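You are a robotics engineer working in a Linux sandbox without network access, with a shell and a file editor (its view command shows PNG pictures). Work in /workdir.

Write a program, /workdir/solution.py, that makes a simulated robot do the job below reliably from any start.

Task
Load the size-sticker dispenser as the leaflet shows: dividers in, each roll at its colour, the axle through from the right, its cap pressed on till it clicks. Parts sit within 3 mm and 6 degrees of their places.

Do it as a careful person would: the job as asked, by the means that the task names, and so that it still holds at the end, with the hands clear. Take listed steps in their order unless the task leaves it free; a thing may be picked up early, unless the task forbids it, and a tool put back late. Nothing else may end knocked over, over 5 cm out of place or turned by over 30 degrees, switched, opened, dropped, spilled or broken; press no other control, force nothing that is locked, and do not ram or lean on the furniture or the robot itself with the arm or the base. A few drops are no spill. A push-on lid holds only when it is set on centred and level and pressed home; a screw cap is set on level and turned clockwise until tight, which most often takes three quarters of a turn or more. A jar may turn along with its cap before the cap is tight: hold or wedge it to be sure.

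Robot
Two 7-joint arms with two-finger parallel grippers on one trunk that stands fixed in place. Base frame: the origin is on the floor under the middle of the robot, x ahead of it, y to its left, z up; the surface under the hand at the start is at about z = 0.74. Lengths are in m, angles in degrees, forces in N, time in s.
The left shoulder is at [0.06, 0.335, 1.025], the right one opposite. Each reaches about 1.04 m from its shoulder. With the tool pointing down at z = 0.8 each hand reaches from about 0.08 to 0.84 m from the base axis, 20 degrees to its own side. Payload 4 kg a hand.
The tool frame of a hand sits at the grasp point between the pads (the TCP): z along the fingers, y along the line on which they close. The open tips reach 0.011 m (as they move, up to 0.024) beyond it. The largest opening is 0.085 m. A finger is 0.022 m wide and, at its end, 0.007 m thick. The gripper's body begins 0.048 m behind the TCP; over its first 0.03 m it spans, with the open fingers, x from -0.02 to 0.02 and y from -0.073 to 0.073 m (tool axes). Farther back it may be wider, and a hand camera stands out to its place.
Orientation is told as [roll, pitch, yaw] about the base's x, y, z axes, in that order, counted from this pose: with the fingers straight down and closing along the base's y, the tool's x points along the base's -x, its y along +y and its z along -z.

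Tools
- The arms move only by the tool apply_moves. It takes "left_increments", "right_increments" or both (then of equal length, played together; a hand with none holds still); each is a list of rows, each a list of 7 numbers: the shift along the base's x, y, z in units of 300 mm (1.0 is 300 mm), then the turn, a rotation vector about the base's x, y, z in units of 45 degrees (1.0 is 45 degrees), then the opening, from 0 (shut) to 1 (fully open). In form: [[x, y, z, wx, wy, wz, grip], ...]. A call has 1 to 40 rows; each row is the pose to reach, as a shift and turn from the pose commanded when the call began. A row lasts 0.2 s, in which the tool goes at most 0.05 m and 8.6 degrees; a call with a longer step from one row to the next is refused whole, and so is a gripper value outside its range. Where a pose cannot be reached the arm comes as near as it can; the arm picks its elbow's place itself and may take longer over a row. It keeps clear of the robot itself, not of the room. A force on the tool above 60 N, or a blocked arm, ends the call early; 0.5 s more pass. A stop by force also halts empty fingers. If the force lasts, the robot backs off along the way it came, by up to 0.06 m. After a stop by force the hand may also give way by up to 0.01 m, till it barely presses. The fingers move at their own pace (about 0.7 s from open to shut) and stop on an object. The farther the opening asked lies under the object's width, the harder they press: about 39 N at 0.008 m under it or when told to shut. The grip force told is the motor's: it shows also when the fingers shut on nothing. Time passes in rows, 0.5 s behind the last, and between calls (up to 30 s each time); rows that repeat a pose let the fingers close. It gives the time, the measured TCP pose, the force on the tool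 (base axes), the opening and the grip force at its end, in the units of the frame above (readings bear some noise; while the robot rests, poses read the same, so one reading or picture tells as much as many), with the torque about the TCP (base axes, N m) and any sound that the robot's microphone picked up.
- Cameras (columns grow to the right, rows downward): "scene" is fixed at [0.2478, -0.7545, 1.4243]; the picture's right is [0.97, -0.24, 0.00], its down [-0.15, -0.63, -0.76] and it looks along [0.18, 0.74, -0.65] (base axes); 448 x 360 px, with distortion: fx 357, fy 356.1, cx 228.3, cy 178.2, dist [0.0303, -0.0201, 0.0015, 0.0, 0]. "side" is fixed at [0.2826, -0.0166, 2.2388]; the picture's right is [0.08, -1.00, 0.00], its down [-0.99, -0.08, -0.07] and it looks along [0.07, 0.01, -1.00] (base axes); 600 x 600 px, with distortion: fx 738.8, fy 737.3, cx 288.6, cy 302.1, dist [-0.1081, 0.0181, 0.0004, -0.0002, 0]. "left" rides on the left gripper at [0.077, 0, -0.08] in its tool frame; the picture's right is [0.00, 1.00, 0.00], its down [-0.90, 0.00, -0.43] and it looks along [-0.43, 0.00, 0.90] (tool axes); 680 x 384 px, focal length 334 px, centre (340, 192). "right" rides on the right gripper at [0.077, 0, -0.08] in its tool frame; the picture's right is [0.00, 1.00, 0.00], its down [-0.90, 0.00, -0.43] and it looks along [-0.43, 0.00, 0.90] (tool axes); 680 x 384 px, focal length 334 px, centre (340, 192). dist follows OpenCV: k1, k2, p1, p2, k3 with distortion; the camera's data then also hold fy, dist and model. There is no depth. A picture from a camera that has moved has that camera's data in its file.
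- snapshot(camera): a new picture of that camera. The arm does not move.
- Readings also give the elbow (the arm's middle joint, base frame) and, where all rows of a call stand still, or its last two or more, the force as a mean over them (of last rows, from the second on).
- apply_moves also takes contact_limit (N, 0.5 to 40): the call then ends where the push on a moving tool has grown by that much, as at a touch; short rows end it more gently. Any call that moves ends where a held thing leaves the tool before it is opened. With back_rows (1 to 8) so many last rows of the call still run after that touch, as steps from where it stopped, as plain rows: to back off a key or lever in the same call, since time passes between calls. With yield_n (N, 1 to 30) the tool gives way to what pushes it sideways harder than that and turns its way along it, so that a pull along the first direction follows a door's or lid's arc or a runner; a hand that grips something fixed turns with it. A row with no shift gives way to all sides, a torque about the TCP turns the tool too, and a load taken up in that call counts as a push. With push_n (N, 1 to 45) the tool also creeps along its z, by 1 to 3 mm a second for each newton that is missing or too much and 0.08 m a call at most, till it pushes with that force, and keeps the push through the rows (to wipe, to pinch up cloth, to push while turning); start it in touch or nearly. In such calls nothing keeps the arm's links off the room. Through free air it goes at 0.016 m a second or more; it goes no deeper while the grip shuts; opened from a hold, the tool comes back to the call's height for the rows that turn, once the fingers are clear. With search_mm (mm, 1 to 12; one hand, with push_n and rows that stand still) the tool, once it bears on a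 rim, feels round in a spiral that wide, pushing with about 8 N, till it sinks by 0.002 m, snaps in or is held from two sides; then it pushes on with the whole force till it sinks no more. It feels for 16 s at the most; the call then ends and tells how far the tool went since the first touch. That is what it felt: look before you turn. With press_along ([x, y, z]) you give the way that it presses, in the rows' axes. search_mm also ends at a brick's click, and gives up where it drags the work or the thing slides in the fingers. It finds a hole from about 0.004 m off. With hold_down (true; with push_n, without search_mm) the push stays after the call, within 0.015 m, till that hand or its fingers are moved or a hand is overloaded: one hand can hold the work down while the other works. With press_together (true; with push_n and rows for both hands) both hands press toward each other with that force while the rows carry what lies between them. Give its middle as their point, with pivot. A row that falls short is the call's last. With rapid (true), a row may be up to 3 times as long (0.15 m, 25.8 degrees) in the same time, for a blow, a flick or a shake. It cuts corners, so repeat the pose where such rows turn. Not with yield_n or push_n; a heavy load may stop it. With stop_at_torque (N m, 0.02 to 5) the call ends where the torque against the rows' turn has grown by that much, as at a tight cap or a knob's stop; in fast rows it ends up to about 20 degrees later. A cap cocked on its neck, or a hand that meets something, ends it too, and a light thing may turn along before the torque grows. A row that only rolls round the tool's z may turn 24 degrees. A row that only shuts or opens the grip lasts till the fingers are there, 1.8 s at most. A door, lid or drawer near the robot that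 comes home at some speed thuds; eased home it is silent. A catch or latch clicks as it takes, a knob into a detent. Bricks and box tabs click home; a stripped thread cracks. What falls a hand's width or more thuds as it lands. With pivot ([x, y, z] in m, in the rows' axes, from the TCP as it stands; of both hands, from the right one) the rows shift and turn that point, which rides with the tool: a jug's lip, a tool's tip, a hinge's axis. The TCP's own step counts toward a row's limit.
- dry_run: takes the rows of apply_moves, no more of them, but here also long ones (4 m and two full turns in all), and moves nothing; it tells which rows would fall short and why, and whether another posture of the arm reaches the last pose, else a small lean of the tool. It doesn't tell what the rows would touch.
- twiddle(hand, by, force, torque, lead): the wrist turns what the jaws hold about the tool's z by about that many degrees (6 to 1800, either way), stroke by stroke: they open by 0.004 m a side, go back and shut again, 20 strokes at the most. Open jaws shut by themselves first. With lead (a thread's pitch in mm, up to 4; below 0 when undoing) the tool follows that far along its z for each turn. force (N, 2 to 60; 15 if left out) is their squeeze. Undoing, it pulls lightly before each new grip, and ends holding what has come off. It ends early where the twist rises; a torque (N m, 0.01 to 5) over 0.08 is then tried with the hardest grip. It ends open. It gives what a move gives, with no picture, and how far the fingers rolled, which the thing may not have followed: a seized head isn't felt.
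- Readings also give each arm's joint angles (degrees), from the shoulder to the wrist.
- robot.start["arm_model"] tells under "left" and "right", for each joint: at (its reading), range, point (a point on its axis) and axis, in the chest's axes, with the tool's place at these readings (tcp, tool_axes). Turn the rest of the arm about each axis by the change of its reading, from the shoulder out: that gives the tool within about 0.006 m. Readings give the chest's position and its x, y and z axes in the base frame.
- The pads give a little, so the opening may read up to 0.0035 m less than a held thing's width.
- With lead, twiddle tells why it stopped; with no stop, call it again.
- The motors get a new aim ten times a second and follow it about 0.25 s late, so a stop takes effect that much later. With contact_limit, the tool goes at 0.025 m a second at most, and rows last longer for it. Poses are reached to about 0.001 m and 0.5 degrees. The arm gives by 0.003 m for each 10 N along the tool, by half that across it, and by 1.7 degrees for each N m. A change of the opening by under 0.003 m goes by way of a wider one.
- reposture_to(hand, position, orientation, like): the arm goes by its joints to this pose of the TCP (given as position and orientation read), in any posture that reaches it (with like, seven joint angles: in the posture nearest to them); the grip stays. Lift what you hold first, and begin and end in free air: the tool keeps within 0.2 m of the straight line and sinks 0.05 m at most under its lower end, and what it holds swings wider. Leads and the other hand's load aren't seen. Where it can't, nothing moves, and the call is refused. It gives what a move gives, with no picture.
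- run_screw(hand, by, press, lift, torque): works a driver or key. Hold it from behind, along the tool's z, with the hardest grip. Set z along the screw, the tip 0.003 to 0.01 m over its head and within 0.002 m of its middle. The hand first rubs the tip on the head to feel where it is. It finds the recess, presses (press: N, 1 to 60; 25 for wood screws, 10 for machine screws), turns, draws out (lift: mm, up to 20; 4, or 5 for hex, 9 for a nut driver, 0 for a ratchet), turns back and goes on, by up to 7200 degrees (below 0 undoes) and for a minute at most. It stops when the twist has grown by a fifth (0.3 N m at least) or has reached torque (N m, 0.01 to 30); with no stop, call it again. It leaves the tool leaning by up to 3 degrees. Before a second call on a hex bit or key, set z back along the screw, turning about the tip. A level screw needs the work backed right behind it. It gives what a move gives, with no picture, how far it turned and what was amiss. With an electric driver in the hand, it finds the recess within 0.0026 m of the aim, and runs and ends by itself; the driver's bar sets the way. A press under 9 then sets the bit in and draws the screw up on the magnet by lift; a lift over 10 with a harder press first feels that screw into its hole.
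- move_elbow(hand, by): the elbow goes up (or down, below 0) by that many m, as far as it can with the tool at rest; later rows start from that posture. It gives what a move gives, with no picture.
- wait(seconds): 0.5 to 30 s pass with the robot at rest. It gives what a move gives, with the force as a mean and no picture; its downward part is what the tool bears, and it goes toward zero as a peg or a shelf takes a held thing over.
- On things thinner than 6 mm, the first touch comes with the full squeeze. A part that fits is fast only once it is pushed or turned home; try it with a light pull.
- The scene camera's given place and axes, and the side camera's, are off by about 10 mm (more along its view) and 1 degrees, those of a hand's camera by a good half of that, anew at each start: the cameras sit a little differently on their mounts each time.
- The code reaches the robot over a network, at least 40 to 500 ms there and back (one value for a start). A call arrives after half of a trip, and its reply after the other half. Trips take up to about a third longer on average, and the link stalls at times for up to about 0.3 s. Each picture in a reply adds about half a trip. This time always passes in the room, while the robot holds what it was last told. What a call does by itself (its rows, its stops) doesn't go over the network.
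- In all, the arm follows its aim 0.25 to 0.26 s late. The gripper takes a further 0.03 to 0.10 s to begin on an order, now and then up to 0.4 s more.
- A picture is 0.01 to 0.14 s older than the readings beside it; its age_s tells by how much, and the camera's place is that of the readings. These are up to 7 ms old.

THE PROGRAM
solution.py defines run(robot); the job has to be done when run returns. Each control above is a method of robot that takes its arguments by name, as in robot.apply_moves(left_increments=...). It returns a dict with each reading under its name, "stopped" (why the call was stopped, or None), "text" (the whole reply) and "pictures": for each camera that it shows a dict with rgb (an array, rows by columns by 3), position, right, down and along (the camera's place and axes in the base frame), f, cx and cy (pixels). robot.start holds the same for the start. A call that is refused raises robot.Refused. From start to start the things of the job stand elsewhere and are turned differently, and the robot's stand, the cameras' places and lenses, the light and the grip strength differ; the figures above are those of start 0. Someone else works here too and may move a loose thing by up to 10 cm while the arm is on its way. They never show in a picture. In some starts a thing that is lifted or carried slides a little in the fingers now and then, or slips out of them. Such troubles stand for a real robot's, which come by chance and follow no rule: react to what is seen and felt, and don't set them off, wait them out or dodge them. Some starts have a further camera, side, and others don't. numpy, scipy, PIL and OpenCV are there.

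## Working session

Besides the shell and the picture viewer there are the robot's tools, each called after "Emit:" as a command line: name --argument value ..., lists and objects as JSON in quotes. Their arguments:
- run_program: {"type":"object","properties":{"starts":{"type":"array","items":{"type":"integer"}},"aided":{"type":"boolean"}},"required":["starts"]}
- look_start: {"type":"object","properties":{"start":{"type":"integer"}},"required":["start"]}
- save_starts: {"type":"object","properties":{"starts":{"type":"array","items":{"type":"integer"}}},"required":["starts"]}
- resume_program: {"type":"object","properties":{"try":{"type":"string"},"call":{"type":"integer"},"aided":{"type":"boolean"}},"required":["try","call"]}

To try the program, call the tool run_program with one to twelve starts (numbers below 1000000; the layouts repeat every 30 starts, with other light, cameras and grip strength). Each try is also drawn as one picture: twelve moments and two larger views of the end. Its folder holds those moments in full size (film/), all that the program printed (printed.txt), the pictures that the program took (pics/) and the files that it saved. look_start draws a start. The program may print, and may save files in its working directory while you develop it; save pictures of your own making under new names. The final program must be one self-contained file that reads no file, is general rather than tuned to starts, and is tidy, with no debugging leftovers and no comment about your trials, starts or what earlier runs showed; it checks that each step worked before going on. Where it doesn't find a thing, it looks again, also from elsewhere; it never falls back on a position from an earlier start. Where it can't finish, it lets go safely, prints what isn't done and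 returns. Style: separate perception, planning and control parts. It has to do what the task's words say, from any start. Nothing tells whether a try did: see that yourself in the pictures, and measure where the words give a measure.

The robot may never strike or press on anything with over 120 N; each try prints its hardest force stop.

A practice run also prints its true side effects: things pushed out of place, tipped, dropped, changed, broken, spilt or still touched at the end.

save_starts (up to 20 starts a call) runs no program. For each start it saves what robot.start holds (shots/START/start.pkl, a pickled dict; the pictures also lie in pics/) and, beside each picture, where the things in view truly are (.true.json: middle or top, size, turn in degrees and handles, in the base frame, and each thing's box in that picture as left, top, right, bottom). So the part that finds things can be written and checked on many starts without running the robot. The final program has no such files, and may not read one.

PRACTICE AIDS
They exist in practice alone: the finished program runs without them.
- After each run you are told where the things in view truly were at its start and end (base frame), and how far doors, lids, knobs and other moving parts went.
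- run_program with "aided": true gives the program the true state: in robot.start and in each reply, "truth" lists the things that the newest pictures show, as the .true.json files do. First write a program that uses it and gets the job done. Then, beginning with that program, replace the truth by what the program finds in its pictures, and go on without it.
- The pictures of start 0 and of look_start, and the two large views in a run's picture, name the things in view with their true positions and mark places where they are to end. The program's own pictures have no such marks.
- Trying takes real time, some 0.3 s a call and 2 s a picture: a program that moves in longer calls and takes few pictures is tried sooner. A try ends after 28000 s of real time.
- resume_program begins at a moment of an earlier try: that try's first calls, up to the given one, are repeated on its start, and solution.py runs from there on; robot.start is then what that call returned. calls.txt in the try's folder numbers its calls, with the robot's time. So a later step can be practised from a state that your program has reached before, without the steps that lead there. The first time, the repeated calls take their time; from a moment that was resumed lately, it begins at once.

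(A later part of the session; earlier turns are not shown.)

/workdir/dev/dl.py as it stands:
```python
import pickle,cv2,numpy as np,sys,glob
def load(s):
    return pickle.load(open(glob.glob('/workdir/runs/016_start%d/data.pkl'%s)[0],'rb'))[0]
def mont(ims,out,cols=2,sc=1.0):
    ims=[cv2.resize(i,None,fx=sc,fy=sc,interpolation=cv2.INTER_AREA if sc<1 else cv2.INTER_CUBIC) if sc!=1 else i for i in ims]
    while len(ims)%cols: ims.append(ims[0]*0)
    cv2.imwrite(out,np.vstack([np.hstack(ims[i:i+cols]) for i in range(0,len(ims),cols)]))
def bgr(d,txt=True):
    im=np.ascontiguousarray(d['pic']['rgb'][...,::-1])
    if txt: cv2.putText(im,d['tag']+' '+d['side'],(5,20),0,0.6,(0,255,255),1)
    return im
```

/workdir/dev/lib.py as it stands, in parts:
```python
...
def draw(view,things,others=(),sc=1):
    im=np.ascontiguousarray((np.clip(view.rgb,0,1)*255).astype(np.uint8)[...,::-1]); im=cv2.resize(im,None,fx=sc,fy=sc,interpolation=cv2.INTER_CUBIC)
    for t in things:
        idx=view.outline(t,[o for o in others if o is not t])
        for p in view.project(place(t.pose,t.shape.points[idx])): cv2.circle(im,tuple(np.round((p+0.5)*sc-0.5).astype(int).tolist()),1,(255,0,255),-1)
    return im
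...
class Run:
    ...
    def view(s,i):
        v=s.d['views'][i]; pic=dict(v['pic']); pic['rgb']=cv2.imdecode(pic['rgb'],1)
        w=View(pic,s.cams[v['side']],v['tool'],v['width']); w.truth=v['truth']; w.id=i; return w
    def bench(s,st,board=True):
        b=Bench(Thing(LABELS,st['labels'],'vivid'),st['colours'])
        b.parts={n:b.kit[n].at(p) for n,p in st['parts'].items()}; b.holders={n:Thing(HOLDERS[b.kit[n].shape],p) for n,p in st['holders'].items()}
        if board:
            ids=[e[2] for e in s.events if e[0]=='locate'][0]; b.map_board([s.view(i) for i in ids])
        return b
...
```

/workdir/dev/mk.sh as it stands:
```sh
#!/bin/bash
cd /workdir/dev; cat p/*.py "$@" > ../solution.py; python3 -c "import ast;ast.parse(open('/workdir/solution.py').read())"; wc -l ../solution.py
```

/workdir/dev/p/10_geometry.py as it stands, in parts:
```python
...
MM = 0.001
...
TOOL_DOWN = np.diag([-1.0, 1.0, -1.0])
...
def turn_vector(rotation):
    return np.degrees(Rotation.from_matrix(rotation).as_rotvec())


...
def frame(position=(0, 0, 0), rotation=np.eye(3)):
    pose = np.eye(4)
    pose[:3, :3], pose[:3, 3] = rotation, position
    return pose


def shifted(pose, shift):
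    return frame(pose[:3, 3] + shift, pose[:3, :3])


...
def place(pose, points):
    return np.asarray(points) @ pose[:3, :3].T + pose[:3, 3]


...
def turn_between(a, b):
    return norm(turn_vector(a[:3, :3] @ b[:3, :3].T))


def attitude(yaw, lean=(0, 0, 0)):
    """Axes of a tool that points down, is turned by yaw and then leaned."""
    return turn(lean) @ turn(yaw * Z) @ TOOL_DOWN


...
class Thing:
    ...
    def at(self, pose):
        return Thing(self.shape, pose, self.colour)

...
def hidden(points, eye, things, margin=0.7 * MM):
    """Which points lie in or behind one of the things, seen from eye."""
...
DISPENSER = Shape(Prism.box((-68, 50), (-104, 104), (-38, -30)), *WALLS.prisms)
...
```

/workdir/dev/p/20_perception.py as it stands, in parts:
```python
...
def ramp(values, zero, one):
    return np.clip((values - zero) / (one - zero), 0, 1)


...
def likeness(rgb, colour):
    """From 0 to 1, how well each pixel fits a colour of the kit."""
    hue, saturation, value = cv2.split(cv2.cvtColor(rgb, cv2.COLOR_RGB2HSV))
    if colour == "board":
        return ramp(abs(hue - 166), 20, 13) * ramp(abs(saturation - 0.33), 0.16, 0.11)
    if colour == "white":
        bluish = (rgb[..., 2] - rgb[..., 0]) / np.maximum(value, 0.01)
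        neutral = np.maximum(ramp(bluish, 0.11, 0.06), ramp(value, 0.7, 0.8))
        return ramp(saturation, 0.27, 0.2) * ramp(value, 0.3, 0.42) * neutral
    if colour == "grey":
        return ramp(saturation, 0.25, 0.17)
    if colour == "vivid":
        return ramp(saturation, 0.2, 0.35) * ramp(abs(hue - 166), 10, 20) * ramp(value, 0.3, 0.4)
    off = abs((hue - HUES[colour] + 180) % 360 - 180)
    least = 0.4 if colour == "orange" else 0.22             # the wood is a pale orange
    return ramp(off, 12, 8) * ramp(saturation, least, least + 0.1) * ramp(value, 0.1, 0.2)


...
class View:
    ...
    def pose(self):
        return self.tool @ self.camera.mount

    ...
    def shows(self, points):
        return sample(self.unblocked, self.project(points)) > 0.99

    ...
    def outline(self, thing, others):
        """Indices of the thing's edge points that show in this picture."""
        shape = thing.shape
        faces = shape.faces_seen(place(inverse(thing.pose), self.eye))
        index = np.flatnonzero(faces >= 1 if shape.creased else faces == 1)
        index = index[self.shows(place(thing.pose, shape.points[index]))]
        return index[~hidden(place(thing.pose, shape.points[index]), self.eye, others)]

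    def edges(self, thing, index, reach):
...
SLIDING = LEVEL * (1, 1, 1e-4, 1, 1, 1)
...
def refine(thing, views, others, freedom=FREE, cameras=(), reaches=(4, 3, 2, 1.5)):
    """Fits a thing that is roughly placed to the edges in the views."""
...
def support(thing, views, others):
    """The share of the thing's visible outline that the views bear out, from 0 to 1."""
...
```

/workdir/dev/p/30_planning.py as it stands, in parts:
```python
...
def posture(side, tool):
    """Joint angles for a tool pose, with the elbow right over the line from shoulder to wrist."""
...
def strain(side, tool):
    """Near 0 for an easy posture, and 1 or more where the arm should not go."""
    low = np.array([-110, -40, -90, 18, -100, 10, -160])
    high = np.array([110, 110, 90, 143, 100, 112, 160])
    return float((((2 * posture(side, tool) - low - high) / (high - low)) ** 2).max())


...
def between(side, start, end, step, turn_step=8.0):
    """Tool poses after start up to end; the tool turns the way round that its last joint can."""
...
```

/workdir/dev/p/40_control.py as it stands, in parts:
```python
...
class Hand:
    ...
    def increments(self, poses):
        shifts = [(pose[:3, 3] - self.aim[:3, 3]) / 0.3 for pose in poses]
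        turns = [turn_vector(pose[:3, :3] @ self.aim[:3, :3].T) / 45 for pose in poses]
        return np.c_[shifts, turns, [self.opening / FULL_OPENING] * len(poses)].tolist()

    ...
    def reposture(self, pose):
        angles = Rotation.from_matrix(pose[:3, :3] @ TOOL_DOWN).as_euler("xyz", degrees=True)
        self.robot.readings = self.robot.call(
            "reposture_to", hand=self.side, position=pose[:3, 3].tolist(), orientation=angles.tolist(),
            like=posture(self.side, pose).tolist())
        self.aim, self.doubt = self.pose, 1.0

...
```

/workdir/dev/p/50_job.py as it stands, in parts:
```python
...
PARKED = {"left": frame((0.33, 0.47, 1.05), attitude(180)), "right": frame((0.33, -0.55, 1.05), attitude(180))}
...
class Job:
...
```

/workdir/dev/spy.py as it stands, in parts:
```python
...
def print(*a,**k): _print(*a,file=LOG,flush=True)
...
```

View /workdir/tmp/a.png

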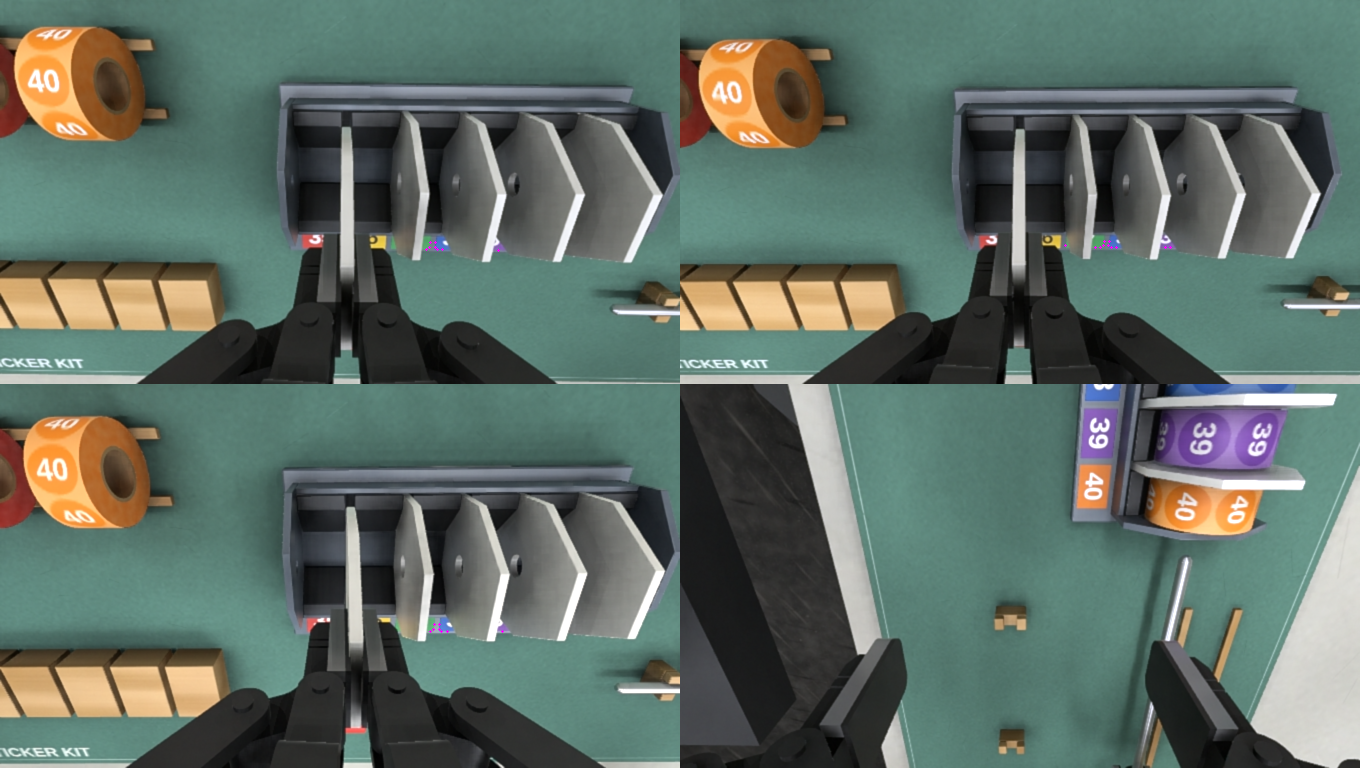

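```bash
cd /workdir/dev; cat > t1.py <<'E'
from lib import *
r=Run('021_start36')
for i,(n,kw,o) in enumerate(r.d['log'],1):
    if i<401: continue
    if n=='snapshot':
        tr={t['name']:t for t in o.get('truth') or []}
        print(i,n,[(k,((np.array(t['centre'])-r.B)*1000).round(1),t['tilt'],t['yaw']) for k,t in tr.items() if 'axle' in k or 'disp' in k]); continue
    s='right' if 'right_increments' in kw else 'left'
    tr={t['name']:t for t in o.get('truth') or []}
    print(i,s[0],len(kw.get(s+'_increments',[])),kw.get('contact_limit'),((np.array(o[s+'_position'])-r.B)*1000).round(1),o[s+'_orientation'],o[s+'_ft_force'],o[s+'_torque'],(o['stopped'] or '')[:110],[(k[:4],((np.array(t['centre'])-r.B)*1000).round(1),t['tilt'],t['yaw']) for k,t in tr.items() if 'axle' in k])
print(r.d['log'][410][2]['text'])
E
python3 t1.py; grep -n "axle" aided3.py | head -30
```

```text
401 r 1 None [ -60.5 -362.1   28.2] [0.2, 0.3, -90.0] [0.6, 1.1, -0.6] [0.0, -0.05, -0.03]  [('axle', array([ -61.1, -254.9,   17.8]), 90, -180.0)]
402 r 5 10 [ -60.7 -362.3   49.8] [0.2, 0.2, -90.0] [-0.4, -0.2, -1.3] [-0.08, 0.02, -0.02]  [('axle', array([ -61.1, -254.9,   38.8]), 90, 180.0)]
403 r 9 None [  49.9 -338.1   49.7] [0.1, 0.2, -90.0] [-0.7, 0.1, 0.0] [-0.05, 0.02, 0.02]  [('axle', array([  49.9, -230.9,   38.8]), 90, 180.0)]
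404 l 20 None [ -4.7  67.4 136.8] [0.1, -0.1, -180.0] [0.1, -1.5, 0.4] [0.02, 0.02, 0.02]  [('axle', array([  49.9, -230.9,   38.8]), 90, 180.0)]
405 snapshot [('axle', array([  49.9, -230.9,   38.8]), 90, 180.0), ('sticker dispenser', array([40.9,  0.1, 29.8]), 0, -90.0), ('dispenser leaflet', array([318.9,  46.1, 123.8]), 0, -80.0)]
406 l 16 None [ -49.7 -114.9  149.1] [-0.1, 0.1, -90.0] [0.2, 0.1, -0.4] [0.01, -0.01, 0.0]  [('axle', array([  49.9, -230.9,   38.8]), 90, 179.0)]
407 snapshot [('axle', array([  49.9, -230.9,   38.8]), 90, 179.0), ('sticker dispenser', array([40.9,  0.1, 29.8]), 0, -90.0), ('dispenser leaflet', array([318.9,  46.1, 123.8]), 0, -80.0)]
408 l 9 None [129.8 -91.6 161.9] [10.1, -11.5, -90.9] [-0.2, -1.1, 0.4] [0.01, -0.01, -0.06]  [('axle', array([  49.9, -230.9,   38.8]), 90, 179.0)]
409 snapshot [('axle', array([  49.9, -230.9,   38.8]), 90, 179.0), ('sticker dispenser', array([40.9,  0.1, 29.8]), 0, -90.0), ('dispenser leaflet', array([318.9,  46.1, 123.8]), 0, -80.0)]
410 r 40 4 [  53.  -286.9   49.9] [-14.3, -0.1, -90.0] [-1.0, -0.9, -1.1] [-0.03, 0.02, -0.02]  [('axle', array([  49.9, -178.9,   38.8]), 90, 163.0)]
411 r 40 4 [  52.6 -198.9   48.9] [-14.7, 0.2, -90.3] [0.0, -0.4, -1.2] [-0.07, 0.04, -0.04] stopped in row 20 (right hand): the force on the tool changed by as much as was asked (hand on the other arm); [('axle', array([ 49.9, -90.9,  38.8]), 90, 174.0)]
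412 r 2 None [  53.4 -201.2   49.3] [-14.7, 0.2, -90.2] [-0.5, -0.5, -0.5] [-0.1, -0.01, 0.0]  [('axle', array([ 50.9, -93.9,  38.8]), 90, 170.0)]
413 r 1 None [  53.  -201.5   50.3] [-14.2, -0.2, -90.2] [-0.1, 0.4, -0.8] [-0.08, 0.0, 0.03]  [('axle', array([ 50.9, -93.9,  38.8]), 91, 154.0)]
414 r 11 4 [  52.4 -196.6   49.7] [-14.3, 0.2, -90.5] [1.1, -0.6, -1.6] [0.01, 0.03, -0.04] stopped in row 10 (right hand): the force on the tool changed by as much as was asked (hand on the other arm); [('axle', array([ 49.9, -88.9,  38.8]), 90, 168.0)]
415 r 4 None [  52.7 -201.4   50.4] [-14.3, -0.1, -90.0] [0.8, -0.3, -0.9] [-0.06, -0.02, -0.02]  [('axle', array([ 49.9, -93.9,  38.8]), 91, 143.0)]
416 r 2 None [  52.6 -201.4   49.9] [-14.3, -0.2, -90.5] [0.4, -0.1, -0.8] [-0.04, 0.01, 0.02]  [('axle', array([ 49.9, -93.9,  37.8]), 91, 139.0)]
417 r 11 4 [  52.2 -195.    49.4] [-14.4, 0.2, -90.8] [0.4, -2.6, -2.0] [0.2, 0.01, -0.08]  [('axle', array([ 50.9, -87.9,  37.8]), 91, 152.0)]
418 r 6 None [  52.  -201.4   49.6] [-14.3, -0.1, -90.5] [1.1, 0.1, -0.7] [-0.04, 0.0, -0.01]  [('axle', array([ 49.9, -93.9,  37.8]), 91, 141.0)]
419 r 1 None [  52.4 -201.4   48.8] [-14.7, 0.2, -90.5] [-0.3, 0.6, -0.5] [0.09, -0.01, 0.02]  [('axle', array([ 49.9, -93.9,  37.8]), 90, 144.0)]
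420 r 11 4 [  52.2 -194.6   48. ] [-14.8, 0.6, -90.7] [-0.9, -3.3, -1.0] [0.3, 0.02, -0.06]  [('axle', array([ 50.9, -86.9,  37.8]), 90, 168.0)]
421 r 40 4 [  51.7 -191.8   48.4] [-14.8, 0.6, -90.8] [1.0, -1.4, -0.5] [0.0, 0.05, -0.1] stopped in row 3 (right hand): the force on the tool changed by as much as was asked (hand on the other arm);  [('axle', array([ 49.9, -83.9,  37.8]), 90, 165.0)]
422 r 2 None [  52.7 -194.    49.1] [-14.4, 0.2, -90.3] [0.1, -0.2, -0.5] [-0.06, 0.0, -0.02]  [('axle', array([ 49.9, -85.9,  37.8]), 91, 152.0)]
423 r 1 None [  51.9 -194.8   49.9] [-14.4, 0.2, -90.3] [-0.3, 0.1, -0.2] [-0.07, 0.02, -0.03]  [('axle', array([ 49.9, -87.9,  38.8]), 91, 151.0)]
424 r 11 4 [  52.2 -189.5   48.8] [-14.6, 0.4, -90.7] [-0.1, -0.4, -0.4] [0.01, -0.03, -0.03] stopped in row 10 (right hand): the force on the tool changed by as much as was asked (hand on the other arm); [('axle', array([ 50.9, -81.9,  37.8]), 90, 155.0)]
425 r 4 None [  52.3 -194.8   49.7] [-14.6, 0.3, -90.7] [-0.2, 0.0, -0.9] [-0.07, 0.02, -0.01]  [('axle', array([ 50.9, -87.9,  38.8]), 90, 145.0)]
426 r 2 None [  52.  -194.5   49.2] [-14.6, 0.3, -90.7] [-0.9, 0.5, -1.2] [-0.08, 0.01, 0.01]  [('axle', array([ 49.9, -86.9,  37.8]), 90, 145.0)]
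427 r 11 4 [  52.1 -187.7   48.7] [-14.6, 0.4, -90.8] [-0.4, -0.8, -0.2] [0.04, -0.02, -0.05] stopped in row 11 (right hand): the force on the tool changed by as much as was asked (hand on the other arm); [('axle', array([ 50.9, -79.9,  37.8]), 90, 151.0)]
428 r 40 4 [  51.8 -185.4   48.7] [-14.6, 0.3, -91.1] [0.2, -1.0, 0.6] [0.23, 0.06, -0.09] stopped in row 3 (right hand): the force on the tool changed by as much as was asked (hand on the other arm);  [('axle', array([ 50.9, -77.9,  37.8]), 90, 148.0)]
429 r 2 None [  52.  -186.9   49.3] [-14.8, 0.1, -90.5] [0.0, 0.0, 0.7] [0.1, -0.01, 0.01]  [('axle', array([ 49.9, -78.9,  37.8]), 91, 127.0)]
430 r 1 None [  51.3 -187.7   49.4] [-14.4, -0.2, -90.6] [-0.2, 1.0, -1.4] [0.09, 0.0, -0.05]  [('axle', array([ 49.9, -79.9,  37.8]), 91, 135.0)]
431 r 11 4 [  51.5 -183.7   49.3] [-14.3, -0.1, -90.9] [0.2, -0.4, -0.7] [0.08, 0.04, -0.06] stopped in row 10 (right hand): the force on the tool changed by as much as was asked (hand on the other arm); [('axle', array([ 49.9, -76.9,  37.8]), 91, 141.0)]
432 r 3 None [  51.7 -188.2   49.3] [-14.2, -0.2, -90.8] [-0.3, -0.5, 0.5] [0.04, 0.03, 0.01]  [('axle', array([ 49.9, -80.9,  37.8]), 91, 142.0)]
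433 r 1 None [  51.2 -187.6   49.3] [-14.6, 0.1, -90.8] [-0.1, -0.2, -0.2] [0.04, 0.0, -0.01]  [('axle', array([ 49.9, -79.9,  37.8]), 91, 138.0)]
434 r 11 4 [  51.3 -180.8   48.4] [-14.6, 0.5, -91.1] [0.0, -2.9, -1.2] [0.22, 0.03, -0.13]  [('axle', array([ 50.9, -72.9,  37.8]), 90, 166.0)]
435 r 40 4 [  51.1 -178.7   48.6] [-14.7, 0.2, -91.4] [-0.2, -2.0, -1.1] [0.12, 0.04, -0.07] stopped in row 3 (right hand): the force on the tool changed by as much as was asked (hand on the other arm);  [('axle', array([ 50.9, -70.9,  37.8]), 90, 142.0)]
436 r 2 None [  50.9 -180.4   49. ] [-14.6, 0.0, -91.2] [-1.3, -0.2, -1.3] [-0.09, -0.02, -0.03]  [('axle', array([ 49.9, -72.9,  37.8]), 91, 135.0)]
437 r 2 None [  51.6 -181.4   49.8] [-14.6, -0.1, -90.8] [-0.4, -0.6, -0.3] [-0.1, 0.02, -0.01]  [('axle', array([ 49.9, -73.9,  37.8]), 91, 131.0)]
438 r 11 4 [  51.7 -176.7   49.2] [-14.3, 0.1, -91.2] [0.3, -0.6, 0.1] [0.03, -0.03, -0.06] stopped in row 10 (right hand): the force on the tool changed by as much as was asked (hand on the other arm); [('axle', array([ 50.9, -68.9,  37.8]), 91, 148.0)]
439 r 3 None [  52.1 -181.5   49.7] [-14.5, -0.3, -90.7] [-0.1, 0.3, -1.3] [0.0, 0.01, 0.01]  [('axle', array([ 49.9, -73.9,  37.8]), 91, 127.0)]
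440 r 2 None [  50.8 -180.8   49.3] [-14.6, -0.1, -91.5] [-0.3, -0.3, -0.6] [0.0, -0.04, 0.06]  [('axle', array([ 50.9, -72.9,  37.8]), 91, 127.0)]
441 r 11 4 [  50.9 -174.4   49.1] [-14.7, 0.2, -91.7] [-0.3, -1.2, -1.8] [-0.01, 0.06, -0.02] stopped in row 11 (right hand): the force on the tool changed by as much as was asked (hand on the other arm); [('axle', array([ 50.9, -66.9,  37.8]), 91, 129.0)]
442 r 33 None [  47.8 -337.4   49.7] [-14.4, -0.1, -91.7] [0.4, -0.6, -0.3] [-0.08, 0.0, 0.02]  [('axle', array([  47.9, -229.9,   37.8]), 91, 139.0)]
443 r 31 2 [  48.3 -336.9   26.9] [-14.4, -0.1, -91.7] [-1.1, -0.2, 0.7] [-0.04, 0.0, -0.04] stopped in row 7 (right hand): the force on the tool changed by as much as was asked; the commanded pose now l [('axle', array([  47.9, -229.9,   15.8]), 91, 139.0)]
444 r 1 None [  47.6 -337.5   27.6] [-14.4, -0.1, -91.6] [-1.2, 1.0, 1.5] [0.04, -0.02, 0.03]  [('axle', array([  42.9, -229.9,    7.8]), 92, 175.0)]
445 r 6 None [  62.6 -337.4   84.8] [-14.4, -0.1, -91.6] [0.0, -0.2, 0.3] [-0.01, -0.04, 0.04]  [('axle', array([  44.9, -229.9,    7.8]), 92, 174.0)]
446 r 21 None [-159.8 -439.8  300.8] [0.1, 0.0, -179.9] [-0.2, -0.8, 0.6] [0.01, 0.0, 0.03]  [('axle', array([  44.9, -229.9,    7.8]), 92, 174.0)]
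447 l 20 None [-41.8 384.4 276.6] [-1.2, 21.8, 178.7] [-0.7, 0.3, -0.4] [0.03, 0.01, 0.01]  [('axle', array([  44.9, -229.9,    7.8]), 92, 174.0)]
448 l 10 None [-160.6  580.7  301.6] [0.1, 0.0, 179.7] [0.4, 1.1, 0.8] [-0.02, -0.01, 0.01]  [('axle', array([  44.9, -229.9,    7.8]), 92, 174.0)]
449 r 4 None [-160.  -440.3  300.5] [0.1, 0.0, -179.9] [0.4, 0.1, 0.1] [-0.01, 0.03, 0.0]  [('axle', array([  44.9, -229.9,    7.8]), 92, 174.0)]
time_s: 884.8
left_position: [0.6197, -0.1998, 0.9105]
left_orientation: [9.9, -11.2, -91.0]
left_ft_force: [0.2, 1.4, 0.5]
left_torque: [-0.01, 0.03, 0.0]
left_grip_width: 0.085
left_gripper_force: 0.2
left_joint angles: [47.5, 63.9, 23.2, 27.1, -23.9, 76.3, -126.7]
left_elbow: [0.3188, 0.0548, 1.2057]
right_position: [0.5427, -0.309, 0.7981]
right_orientation: [-14.7, 0.2, -90.3]
right_ft_force: [0.0, -0.4, -1.2]
right_torque: [-0.07, 0.04, -0.04]
right_grip_width: 0.0216
right_gripper_force: 29.9
right_joint angles: [-16.9, 55.5, -36.3, 79.3, 28.3, 69.9, 65.9]
right_elbow: [0.3861, -0.4372, 1.2688]
right joints allow a turn about the tool's z of: [290.0, -130.0]
chest position: [0.0, -0.0001, 1.0248]
chest axes: [[1.0, 0.0, 0.0], [0.0, 1.0, 0.0], [0.0, 0.0, 1.0]]
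stopped in row 20 (right hand): the force on the tool changed by as much as was asked (hand on the other arm); the commanded pose now lies on the row's line, as far along as the tool got
66:    use([[0.06,-0.5]]); robot.tag='axle'
69:    R.go([(R.p*[1,1,0]+[0,0,0.93],),(src+[0,0,0.15],Y,0.6)]); print(where('axle',src)-src)
74:        o=R.go([(P+[0,0.008,0],Y,None,0.001),(P+[0,0.188,0],Y,None,0.005),(P+[0,0.2,0],Y,None,0.001),(P+[0,0.215,0],Y,None,0.002)],contact_limit=4,free=False); print('axle in',R.meas()[0]-P)
75:    else: print('LOST'); R.shot('lostaxle')
```

```bash
cd /workdir/dev; cat > t1.py <<'E'
from lib import *
for nm,calls in (('021_start36',(446,447,448)),('021_start60',range(217,229))):
    r=Run(nm)
    for i in calls:
        n,kw,o=r.d['log'][i-1]
        s='right' if 'right_increments' in kw else 'left'
        T=frame(o[s+'_position'],Rotation.from_euler('xyz',o[s+'_orientation'],degrees=True).as_matrix()@TOOL_DOWN)
        print(i,n,s,len(kw.get(s+'_increments',[])),o[s+'_position'],o[s+'_orientation'],np.array(o[s+'_joint angles']),posture(s,T),'%.2f'%strain(s,T),'\n     ',o['stopped'],[l for l in o['text'].split('\n') if not l.startswith(('left','right','chest','time'))], np.array(kw.get(s+'_increments',[[0]])[-1]))
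E
python3 t1.py; cat ../runs/021_start60/printed.txt | tail; tail -22 ../runs/021_start60/log.txt | cut -c1-200
```

```text
446 apply_moves right 21 [0.3303, -0.5499, 1.05] [0.1, 0.0, -179.9] [-52.7   6.8 -15.2  98.9   1.9  74.5  37.2] [-38.42   5.75   0.    99.79   0.08  74.4   38.49] 0.15 
      None [] [-0.74 -0.34  0.72 -0.25 -0.25 -1.95  0.38]
447 apply_moves left 20 [0.4483, 0.2743, 1.0258] [-1.2, 21.8, 178.7] [ 22.8  -1.1  10.7 115.9   7.7  44.2 -15.6] [ 13.29  -0.56   0.   115.53   8.05  44.18 -16.97] 0.31 
      None [] [-0.6   1.51  0.39  0.72 -0.37 -1.9   1.  ]
448 apply_moves left 10 [0.3295, 0.4706, 1.0508] [0.1, 0.0, 179.7] [  4.3  -0.7  32.  106.4   0.3  74.3  28. ] [-26.8   -0.07   0.   105.85  -0.09  74.26  27.13] 0.22 
      None [] [-0.39  0.65  0.08 -0.02  0.48  0.02  1.  ]
217 apply_moves left 29 [0.2655, -0.0315, 0.881] [-8.6, -25.5, 19.6] [ 73.2  25.3  -8.4 117.4  46.8  43.4  45.2] [ 79.83  25.33   0.   116.8   42.42  41.21  49.18] 0.53 
      None [] [-0.22 -1.67 -0.57  0.84 -0.14 -3.52  1.  ]
218 apply_moves left 6 [0.259, -0.0864, 0.8195] [-0.4, -29.9, -0.4] [ 78.7  37.9  -7.1 111.8  56.6  42.1  49.2] [ 83.89  37.89   0.   111.06  51.54  39.16  53.41] 0.58 
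      None [] [-0.02 -0.18 -0.2   0.18 -0.07 -0.35  1.  ]
219 apply_moves left 1 [0.2592, -0.0862, 0.8193] [-0.4, -29.9, -0.4] [ 78.7  37.9  -7.1 111.8  56.6  42.   49.2] [ 83.86  37.91   0.   111.1   51.61  39.11  53.36] 0.58 
      None [] [0. 0. 0. 0. 0. 0. 1.]
220 apply_moves left 16 [0.2888, -0.0835, 0.7673] [0.1, -30.0, -0.2] [ 77.9  44.8  -2.6 111.9  64.   35.4  43.1] [ 79.97  44.99   0.   111.08  61.11  34.22  45.44] 0.53 
      None [] [ 0.1   0.   -0.17  0.01 -0.    0.01  1.  ]
221 apply_moves left 1 [0.2886, -0.0838, 0.7677] [0.1, -30.0, -0.2] [ 77.9  44.7  -2.7 111.9  63.8  35.5  43.3] [ 80.    44.95   0.   111.02  60.97  34.27  45.57] 0.53 
      None [] [0. 0. 0. 0. 0. 0. 0.]
222 apply_moves left 5 [0.2887, -0.084, 0.7895] [0.0, -30.0, -0.2] [ 76.6  42.   -4.5 111.6  61.2  37.8  47. ] [ 79.98  42.06   0.   110.87  57.37  35.75  50.04] 0.53 
      None [] [0.   0.   0.07 0.   0.   0.   0.  ]
223 apply_moves left 29 [0.321, -0.1561, 0.8139] [-45.7, 9.8, 122.0] [ 93.   58.   16.   78.5  35.   63.7 -50.1] [ 84.69  57.95   0.    76.83  47.26  70.61 -57.63] 0.59 
      None [] [ 0.14 -0.31  0.16 -2.13 -0.75  2.76  0.  ]
224 apply_moves left 19 [0.321, -0.1561, 0.8166] [-45.7, 9.7, 122.0] [ 93.   57.7  16.   78.5  35.   63.9 -49.9] [ 84.67  57.71   0.    76.74  47.13  70.86 -57.27] 0.59 
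      None [] [ 0.07 -0.16 -0.06 -1.12 -0.84  1.17  0.  ]
225 apply_moves left 19 [0.3211, -0.1562, 0.8167] [-45.7, 9.8, 122.0] [ 93.   57.7  16.   78.5  35.   63.9 -49.9] [ 84.68  57.69   0.    76.8   47.19  70.81 -57.39] 0.59 
      None [] [ 0.07 -0.16 -0.07 -1.12 -0.84  1.17  0.  ]
226 apply_moves left 40 [0.3296, 0.4538, 1.0503] [-0.4, 0.9, 178.7] [-105.3   15.8  -96.2  105.8   16.6   75.6    6.2] [-23.8   -1.78   0.   107.63  -0.02  73.17  25.1 ] 0.24 
      None [] [ 0.03  2.04  0.78 -0.81  0.68  1.1   0.  ]
227 apply_moves left 3 [0.3297, 0.4707, 1.0492] [-0.1, -0.2, -180.0] [-101.3   16.9  -90.6  104.1   17.5   76.8    6.5] [-26.53   0.09   0.   106.     0.19  74.05  26.47] 0.22 
      None [] [ 0.    0.05 -0.   -0.01  0.02  0.03  0.  ]
228 apply_moves right 4 [0.3298, -0.55, 1.0505] [0.0, 0.1, -180.0] [ -0.1   6.7  44.6 100.4  -4.9  74.9  45.8] [-38.61   5.68   0.    99.77  -0.06  74.47  38.62] 0.15 
      None [] [ 0. -0.  0.  0.  0.  0.  1.]
Setback: the dispenser does not show where it was.
Setback: the dispenser does not show where it was.
Setback: the left arm did not get there: out of reach.
Setback: the left arm did not get there: out of reach.
Setback: the left arm did not get there: out of reach.
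Not in place: divider 5, red roll, yellow roll, green roll, blue roll, purple roll, orange roll, axle, cap.
[192 429s]     touch right short [ 0.3 -0.4  5.1] [ 0.  -0.2  0.1]
[209 454s]   locate red roll v63-69 0.79 at [ 99.9 269.6  28.5] tilt 90.6 yaw -0.4 | err [-0.1 -0.4  0.9] true tilt 90.0 yaw 0.0  0.2s
[209 454s]   locate yellow roll v63-69 0.84 at [  99.6 -339.9   27.8] tilt 90.6 yaw -179.9 | err [-0.4  0.1  0.1] true tilt 90.0 yaw 0.0  0.2s
[209 454s]   locate green roll v63-69 0.80 at [ 100.  -200.    27.2] tilt 90.2 yaw -179.5 | err [-0.1  0.1 -0.5] true tilt 90.0 yaw 0.0  0.2s
[209 454s]   locate blue roll v63-69 0.70 at [100.2 339.7  28.1] tilt 90.3 yaw -0.4 | err [ 0.2 -0.3  0.5] true tilt 90.0 yaw 0.0  0.2s
[209 454s]   locate purple roll v63-69 0.68 at [ 100.1 -270.1   27.4] tilt 90.1 yaw -179.8 | err [ 0.  -0.1 -0.2] true tilt 90.0 yaw 0.0  0.2s
[209 454s]   locate orange roll v63-69 0.73 at [ 99.9 199.9  27.8] tilt 89.9 yaw 179.9 | err [-0.1 -0.1  0.2] true tilt 90.0 yaw 0.0  0.2s
[209 454s]   locate divider 1 v63-69 0.76 at [ 50.6 -63.9  46.4] tilt 0.6 yaw 179.9 | err [-0.4  0.1 -0.2] true tilt 0.0 yaw -90.0 SEATED 0.2s
[209 454s]   locate divider 2 v63-69 0.76 at [49.7  0.3 46.6] tilt 0.2 yaw -180.0 | err [-0.3  0.3 -0.1] true tilt 0.0 yaw -90.0 SEATED 0.2s
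[209 454s]   locate divider 3 v63-69 0.77 at [ 49.9 -32.   46.5] tilt 0.1 yaw -180.0 | err [-0.2 -0.  -0.1] true tilt 0.0 yaw -90.0 SEATED 0.2s
[209 454s]   locate divider 4 v63-69 0.80 at [49.9 32.3 46.8] tilt 0.5 yaw -180.0 | err [-0.2  0.4  0.1] true tilt 0.0 yaw -90.0 SEATED 0.2s
[209 454s]   locate axle v63-69 0.74 at [ -60.4 -255.2   17.1] tilt 89.6 yaw -0.2 | err [ 0.6 -0.2 -0.6] true tilt 90.0 yaw 180.0  0.2s
[209 454s]   locate cap v63-69 0.84 at [-99.4  59.8   9.8] tilt 92.9 yaw 1.4 | err [-0.4 -0.2 -0.9] true tilt 90.0 yaw 0.0  0.2s
[209 454s]   locate divider 5 v63-69 0.84 at [-109.2  -24.5    1.5] tilt 89.8 yaw -108.7 | err [-0.2  0.5 -0.2] true tilt 90.0 yaw -176.0  3.4s
[215 471s]   locate divider 5 v70-72 0.91 at [-109.2  -24.7    1.5] tilt 90.0 yaw -31.0 | err [-0.3  0.3 -0.2] true tilt 90.0 yaw -176.0  0.1s
[215 471s] PLAN left w76 o85 yaw -0 lean 30 cost 2.79 -> [ -34. -136.   30.] yaw -150 lean 60 drop None 0.5s
[221 492s]     grip 76.1 miss [ 0.38  0.92 -0.01] F [-0.1 -0.4 -0.2]
Setback: the left arm did not get there: out of reach.
Setback: the left arm did not get there: out of reach.
Setback: the left arm did not get there: out of reach.
Not in place: divider 5, red roll, yellow roll, green roll, blue roll, purple roll, orange roll, axle, cap.
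[228 514s] end
```

```bash
cd /workdir/dev; cat > t1.py <<'E'
from lib import *
for nm,calls in (('021_start36',(447,)),('021_start60',(223,224,226))):
    r=Run(nm)
    for i in calls:
        n,kw,o=r.d['log'][i-1]
        print([l for l in o['text'].split('\n') if not re.match(r'^(left|right)_\w+( angles)?:|chest|time',l)])
        print({k:v for k,v in o.items() if k not in('text','truth') and not k.startswith(('left_','right_','chest'))})
        if i in (447,223): print(np.array(kw['left_increments'])[::3])
E
python3 t1.py
```

```text
['left_mean force: [-0.18, 0.39, 0.44]', 'right_mean force: [-0.11, 0.18, 0.36]', "left joints allow a turn about the tool's z of: [190.0, -160.0]"]
{'stopped': None, 'time_s': 955.1, "left joints allow a turn about the tool's z of": [190.0, -160.0]}
[[ 0.    0.    0.    0.    0.    0.    1.  ]
 [-0.13  0.33  0.    0.14 -0.12 -0.41  1.  ]
 [-0.26  0.66  0.    0.29 -0.23 -0.82  1.  ]
 [-0.39  0.98  0.    0.45 -0.31 -1.24  1.  ]
 [-0.52  1.31  0.    0.62 -0.36 -1.65  1.  ]
 [-0.57  1.45  0.26  0.69 -0.37 -1.83  1.  ]
 [-0.6   1.51  0.39  0.72 -0.37 -1.9   1.  ]]
['left hand out of reach, approached as far as the arm can: row 23 (row 23: the arm would meet the other arm; short by 0.011 m and 4.0 degrees)', "left joints allow a turn about the tool's z of: [240.0, 0.0]"]
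{'stopped': None, 'time_s': 499.1, 'left hand out of reach, approached as far as the arm can': 'row 23 (row 23: the arm would meet the other arm; short by 0.011 m and 4.0 degrees)', "left joints allow a turn about the tool's z of": [240.0, 0.0]}
[[ 0.    0.    0.    0.    0.    0.    0.  ]
 [ 0.01 -0.03  0.   -0.15 -0.05  0.35  0.  ]
 [ 0.03 -0.06  0.04 -0.29 -0.1   0.66  0.  ]
 [ 0.04 -0.1   0.04 -0.48 -0.18  1.02  0.  ]
 [ 0.06 -0.14  0.04 -0.69 -0.27  1.36  0.  ]
 [ 0.07 -0.17  0.08 -0.89 -0.36  1.65  0.  ]
 [ 0.09 -0.2   0.08 -1.15 -0.46  1.96  0.  ]
 [ 0.11 -0.24  0.08 -1.43 -0.57  2.25  0.  ]
 [ 0.12 -0.27  0.12 -1.7  -0.65  2.48  0.  ]
 [ 0.14 -0.3   0.16 -2.01 -0.73  2.69  0.  ]]
['left hand out of reach, approached as far as the arm can: row 1 (row 1: the arm would meet the other arm; short by 0.004 m and 0.0 degrees)', "left joints allow a turn about the tool's z of: [240.0, 0.0]"]
{'stopped': None, 'time_s': 500.4, 'left hand out of reach, approached as far as the arm can': 'row 1 (row 1: the arm would meet the other arm; short by 0.004 m and 0.0 degrees)', "left joints allow a turn about the tool's z of": [240.0, 0.0]}
["left joints allow a turn about the tool's z of: [230.0, -280.0]"]
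{'stopped': None, 'time_s': 511.6, "left joints allow a turn about the tool's z of": [230.0, -280.0]}
```

```bash
cd /workdir/dev; python3 - <<'E'
import re
p='p/20_perception.py'; s=open(p).read()
s=s.replace('''    if colour == "vivid":''','''    if colour == "slate":
        return ramp(abs(hue - 222), 36, 26) * ramp(saturation, 0.5, 0.4) * ramp(saturation, 0.04, 0.1)
    if colour == "vivid":''')
s=s.replace('''        index = index[self.shows(place(thing.pose, shape.points[index]))]
        return index[~hidden(place(thing.pose, shape.points[index]), self.eye, others)]''','''        index = index[self.shows(place(thing.pose, shape.points[index]))]
        points = place(thing.pose, shape.points[index])
        return index[~(hidden(points, self.eye, others) | hidden(points, self.eye, [thing], -0.3 * MM))]''')
open(p,'w').write(s)
E
cat > t1.py <<'E'
from lib import *
ims=[]
rng=np.random.default_rng(0)
for nm in ('021_start36','021_start60','021_start1','021_start5'):
    r=Run(nm); out=[]
    for e in r.events:
        if e[0]=='track':
            b=r.bench(e[3],False); vs=[r.view(i) for i in e[2]]
            if len(vs)>3: continue
            body=Thing(DISPENSER,b.labels.pose,'slate')
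            oth=list(b.parts.values())
            n=sum(len(v.outline(body,oth)) for v in vs)
            f=refine(body,vs,oth,SLIDING)
            off=body.at(shifted(body.pose,[4*MM,4*MM,0]))
            out.append([e[2][0],len(vs),n,support(body,vs,oth),support(f,vs,oth),*((f.pose[:2,3]-body.pose[:2,3])/MM),turn_vector(f.pose[:3,:3])[2],support(off,vs,oth),support(body.at(shifted(body.pose,[0,4*MM,0])),vs,oth)])
            if nm=='021_start36' and e[2][0] in (51,23,80,101): ims.append(draw(vs[0],[body],oth))
    print(nm); print(np.array(out)[:(40 if nm=='021_start36' else 10)])
mont(ims,'/workdir/tmp/a.png')
E
python3 t1.py
```

```text
021_start36
[[ 20.     3.   308.     0.57   0.64   0.51   0.06   0.09   0.07   0.46]
 [ 23.     1.   292.     0.48   0.49  -0.11   0.44  -0.02   0.17   0.43]
 [ 24.     3.   891.     0.59   0.58   0.18   0.06  -0.02   0.17   0.42]
 [ 27.     3.   243.     0.56   0.62   0.74   0.07   0.18   0.08   0.38]
 [ 30.     1.   277.     0.43   0.5    0.15   0.85   0.14   0.14   0.33]
 [ 31.     3.   851.     0.63   0.62  -0.1    0.1   -0.05   0.14   0.45]
 [ 34.     3.   171.     0.47   0.53   0.92   0.03   0.26   0.07   0.33]
 [ 37.     1.   243.     0.49   0.51   0.     0.07  -0.03   0.13   0.4 ]
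 [ 38.     3.   823.     0.62   0.59  -0.11   0.17   0.     0.18   0.46]
 [ 41.     3.   134.     0.43   0.49   0.96  -0.08   0.06   0.08   0.27]
 [ 44.     1.   213.     0.54   0.53  -0.06  -0.08  -0.08   0.13   0.43]
 [ 45.     3.   750.     0.58   0.56   0.14   0.26   0.02   0.23   0.47]
 [ 48.     3.    48.     0.4    0.45   0.83  -0.4    0.34   0.07   0.26]
 [ 51.     1.   184.     0.5    0.47  -0.09  -0.22  -0.01   0.09   0.38]
 [ 59.     3.   599.     0.52   0.52   0.18   0.1    0.08   0.14   0.41]
 [ 62.     1.   191.     0.49   0.53  -0.4   -0.1   -0.23   0.12   0.39]
 [ 70.     3.   407.     0.44   0.5    0.69   0.37   0.11   0.14   0.36]
 [ 73.     1.   187.     0.4    0.44   0.12  -0.36   0.31   0.21   0.33]
 [ 74.     3.   675.     0.49   0.51   0.2    0.19   0.03   0.19   0.35]
 [ 77.     3.   265.     0.55   0.59  -0.29   0.24  -0.11   0.17   0.28]
 [ 80.     1.   112.     0.4    0.43   0.19  -0.35  -0.01   0.01   0.27]
 [ 81.     3.   591.     0.44   0.43   0.24   0.26   0.01   0.14   0.33]
 [ 84.     3.   171.     0.67   0.66   0.23   0.31  -0.13   0.1    0.25]
 [ 87.     1.   161.     0.35   0.32   0.91   0.25   0.42   0.07   0.19]
 [ 88.     3.   623.     0.47   0.49  -0.06   0.3   -0.     0.17   0.34]
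 [ 91.     3.   404.     0.54   0.53  -0.08   0.16  -0.1    0.21   0.31]
 [ 94.     1.   165.     0.37   0.34   1.28   0.24   0.18   0.18   0.3 ]
 [ 95.     3.   632.     0.48   0.48   0.02   0.46  -0.04   0.18   0.36]
 [ 98.     3.   145.     0.55   0.54   0.19  -0.02   0.03   0.14   0.28]
 [101.     1.   199.     0.34   0.36   0.78   0.28  -0.1    0.12   0.25]
 [102.     3.   643.     0.46   0.46   0.06   0.28   0.04   0.23   0.33]
 [105.     3.   299.     0.62   0.62  -0.06  -0.07  -0.02   0.23   0.33]
 [108.     1.   116.     0.23   0.25   1.35   1.93   0.14   0.03   0.26]
 [109.     3.   606.     0.45   0.48   0.17   0.25   0.01   0.15   0.31]
 [112.     3.   361.     0.53   0.53  -0.12   0.17  -0.02   0.19   0.34]
 [115.     1.   102.     0.26   0.41   0.92   1.    -0.6    0.04   0.29]
 [116.     3.   566.     0.44   0.42   0.01   0.12  -0.01   0.13   0.28]
 [119.     3.   104.     0.47   0.61   1.67  -0.61  -0.69   0.2    0.26]
 [122.     1.    86.     0.3    0.52   0.99  -0.38   0.15   0.03   0.08]]
021_start60
[[ 20.     3.   298.     0.78   0.77  -0.16   0.03  -0.03   0.11   0.65]
 [ 23.     1.   285.     0.61   0.59  -0.17   0.04  -0.03   0.18   0.45]
 [ 24.     3.   877.     0.68   0.68   0.03  -0.28   0.01   0.19   0.51]
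 [ 27.     3.   230.     0.79   0.79   0.05  -0.37  -0.03   0.07   0.64]
 [ 30.     1.   276.     0.56   0.56  -0.2    0.15   0.05   0.13   0.47]
 [ 31.     3.   851.     0.67   0.68   0.05  -0.23   0.01   0.17   0.45]
 [ 34.     3.   160.     0.67   0.7    0.09  -0.3    0.02   0.04   0.54]
 [ 37.     1.   240.     0.49   0.49  -0.18  -0.34  -0.08   0.11   0.4 ]
 [ 38.     3.   811.     0.65   0.64   0.15   0.06  -0.03   0.22   0.49]
 [ 41.     3.   121.     0.68   0.71   0.46   0.23   0.12   0.05   0.43]]
021_start1
[[ 20.     3.   310.     0.55   0.67   0.59   0.13   0.12   0.09   0.39]
 [ 23.     1.   291.     0.6    0.59  -0.12   0.18  -0.06   0.17   0.45]
 [ 24.     3.   875.     0.57   0.59   0.11  -0.08  -0.     0.15   0.43]
 [ 27.     3.   260.     0.6    0.64   0.83   0.06   0.24   0.09   0.4 ]
 [ 30.     1.   275.     0.5    0.51   0.05   0.23  -0.01   0.14   0.41]
 [ 31.     3.   845.     0.61   0.62   0.05   0.1    0.05   0.13   0.44]
 [ 34.     3.   180.     0.59   0.63   0.67   0.06   0.13   0.07   0.39]
 [ 37.     1.   241.     0.56   0.55  -0.11   0.05   0.09   0.18   0.47]
 [ 38.     3.   807.     0.57   0.62   0.32   0.16   0.01   0.18   0.42]
 [ 41.     3.   132.     0.61   0.63   0.8    0.32   0.19   0.06   0.33]]
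021_start5
[[ 20.     3.   350.     0.54   0.55   0.28   0.18  -0.02   0.11   0.43]
 [ 23.     1.   292.     0.49   0.52   0.11   0.25   0.08   0.16   0.37]
 [ 24.     3.   882.     0.59   0.59   0.01  -0.03   0.05   0.16   0.43]
 [ 27.     3.   277.     0.5    0.6    0.63   0.12   0.16   0.12   0.36]
 [ 30.     1.   274.     0.52   0.5    0.01   0.2   -0.06   0.15   0.38]
 [ 31.     3.   853.     0.58   0.58   0.14   0.14   0.09   0.18   0.39]
 [ 34.     3.   197.     0.46   0.49   0.43  -0.15  -0.01   0.11   0.35]
 [ 37.     1.   240.     0.5    0.51   0.33   0.03  -0.01   0.12   0.39]
 [ 38.     3.   816.     0.55   0.54  -0.02   0.14   0.05   0.19   0.42]
 [ 41.     3.   144.     0.44   0.47   1.13  -0.1    0.2    0.12   0.35]]
```

View /workdir/tmp/a.png

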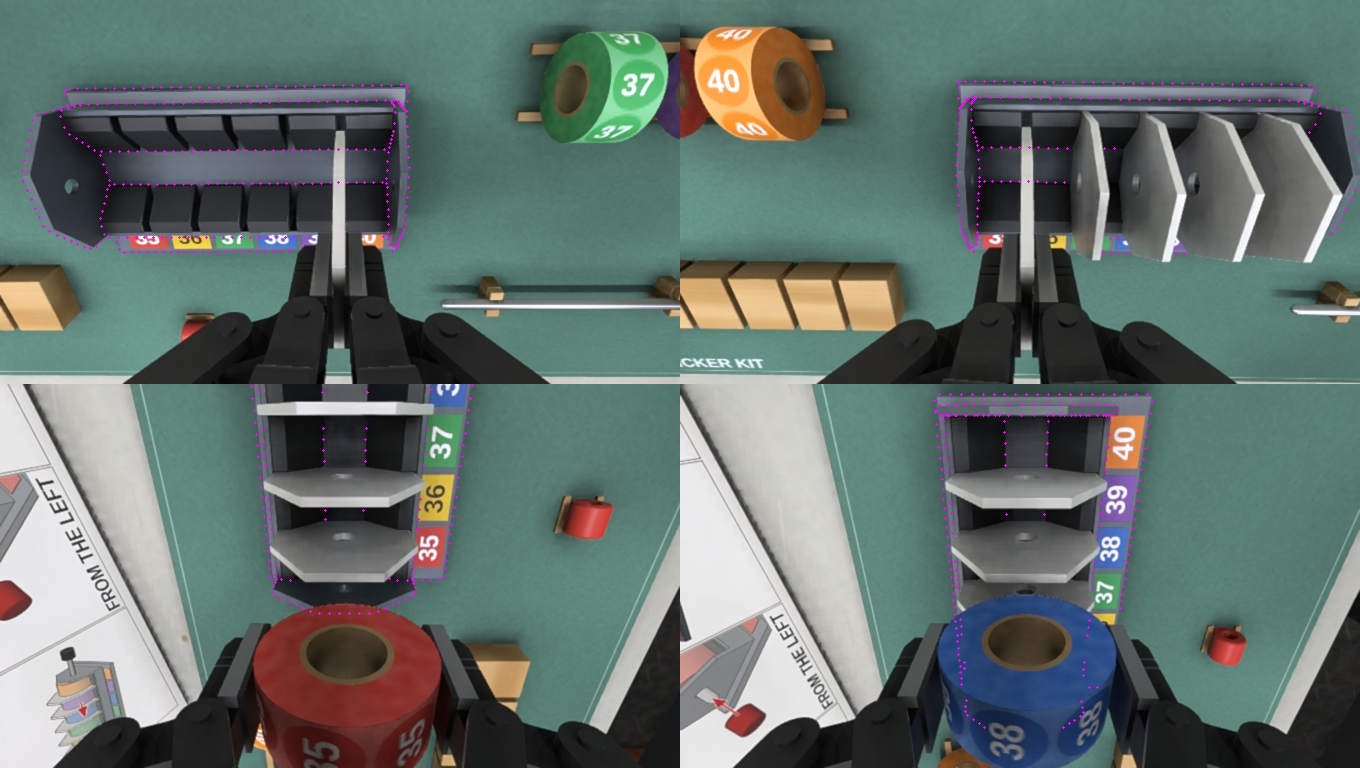

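```bash
cd /workdir/dev; python3 - <<'E'
p='p/20_perception.py'; s=open(p).read()
s=s.replace('''    if colour == "slate":
        return ramp(abs(hue - 222), 36, 26) * ramp(saturation, 0.5, 0.4) * ramp(saturation, 0.04, 0.1)
''','')
s=s.replace('''        points = place(thing.pose, shape.points[index])
        return index[~(hidden(points, self.eye, others) | hidden(points, self.eye, [thing], -0.3 * MM))]''','''        return index[~hidden(place(thing.pose, shape.points[index]), self.eye, others)]''')
open(p,'w').write(s)
E
cat > x_dry.py <<'E'

import pickle
def run(robot):
    job=Job(robot)
    for s,h in job.hands.items(): h.reposture(PARKED[s])
    rng=np.random.default_rng(int(robot.start['left_position'][0]*1e4)); out=[]
    while len(out)<450:
        s=('left','right')[len(out)%2]; h=job.hands[s]
        p=[rng.uniform(0.24,0.66),rng.uniform(-0.66,0.36),rng.uniform(0.76,0.9)]
        a=rng.uniform(0,2*np.pi); lean=rng.uniform(0,62)*np.array([np.cos(a),np.sin(a),0])
        T=frame(p,attitude(rng.uniform(0,360),lean))
        if strain(s,T)>1: continue
        rows=between(s,h.aim,shifted(T,0.05*Z),0.08,20)+[T]
        if max(turn_between(r,h.aim) for r in rows)>170: continue
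        try: o=robot.dry_run(**{s+'_increments':h.increments(rows)})
        except robot.Refused as e: print(e); continue
        out.append((s,T,len(rows),o['text']))
    pickle.dump(out,open('dry.pkl','wb'))
E
./mk.sh x_dry.py
```

```text
1649 ../solution.py
```

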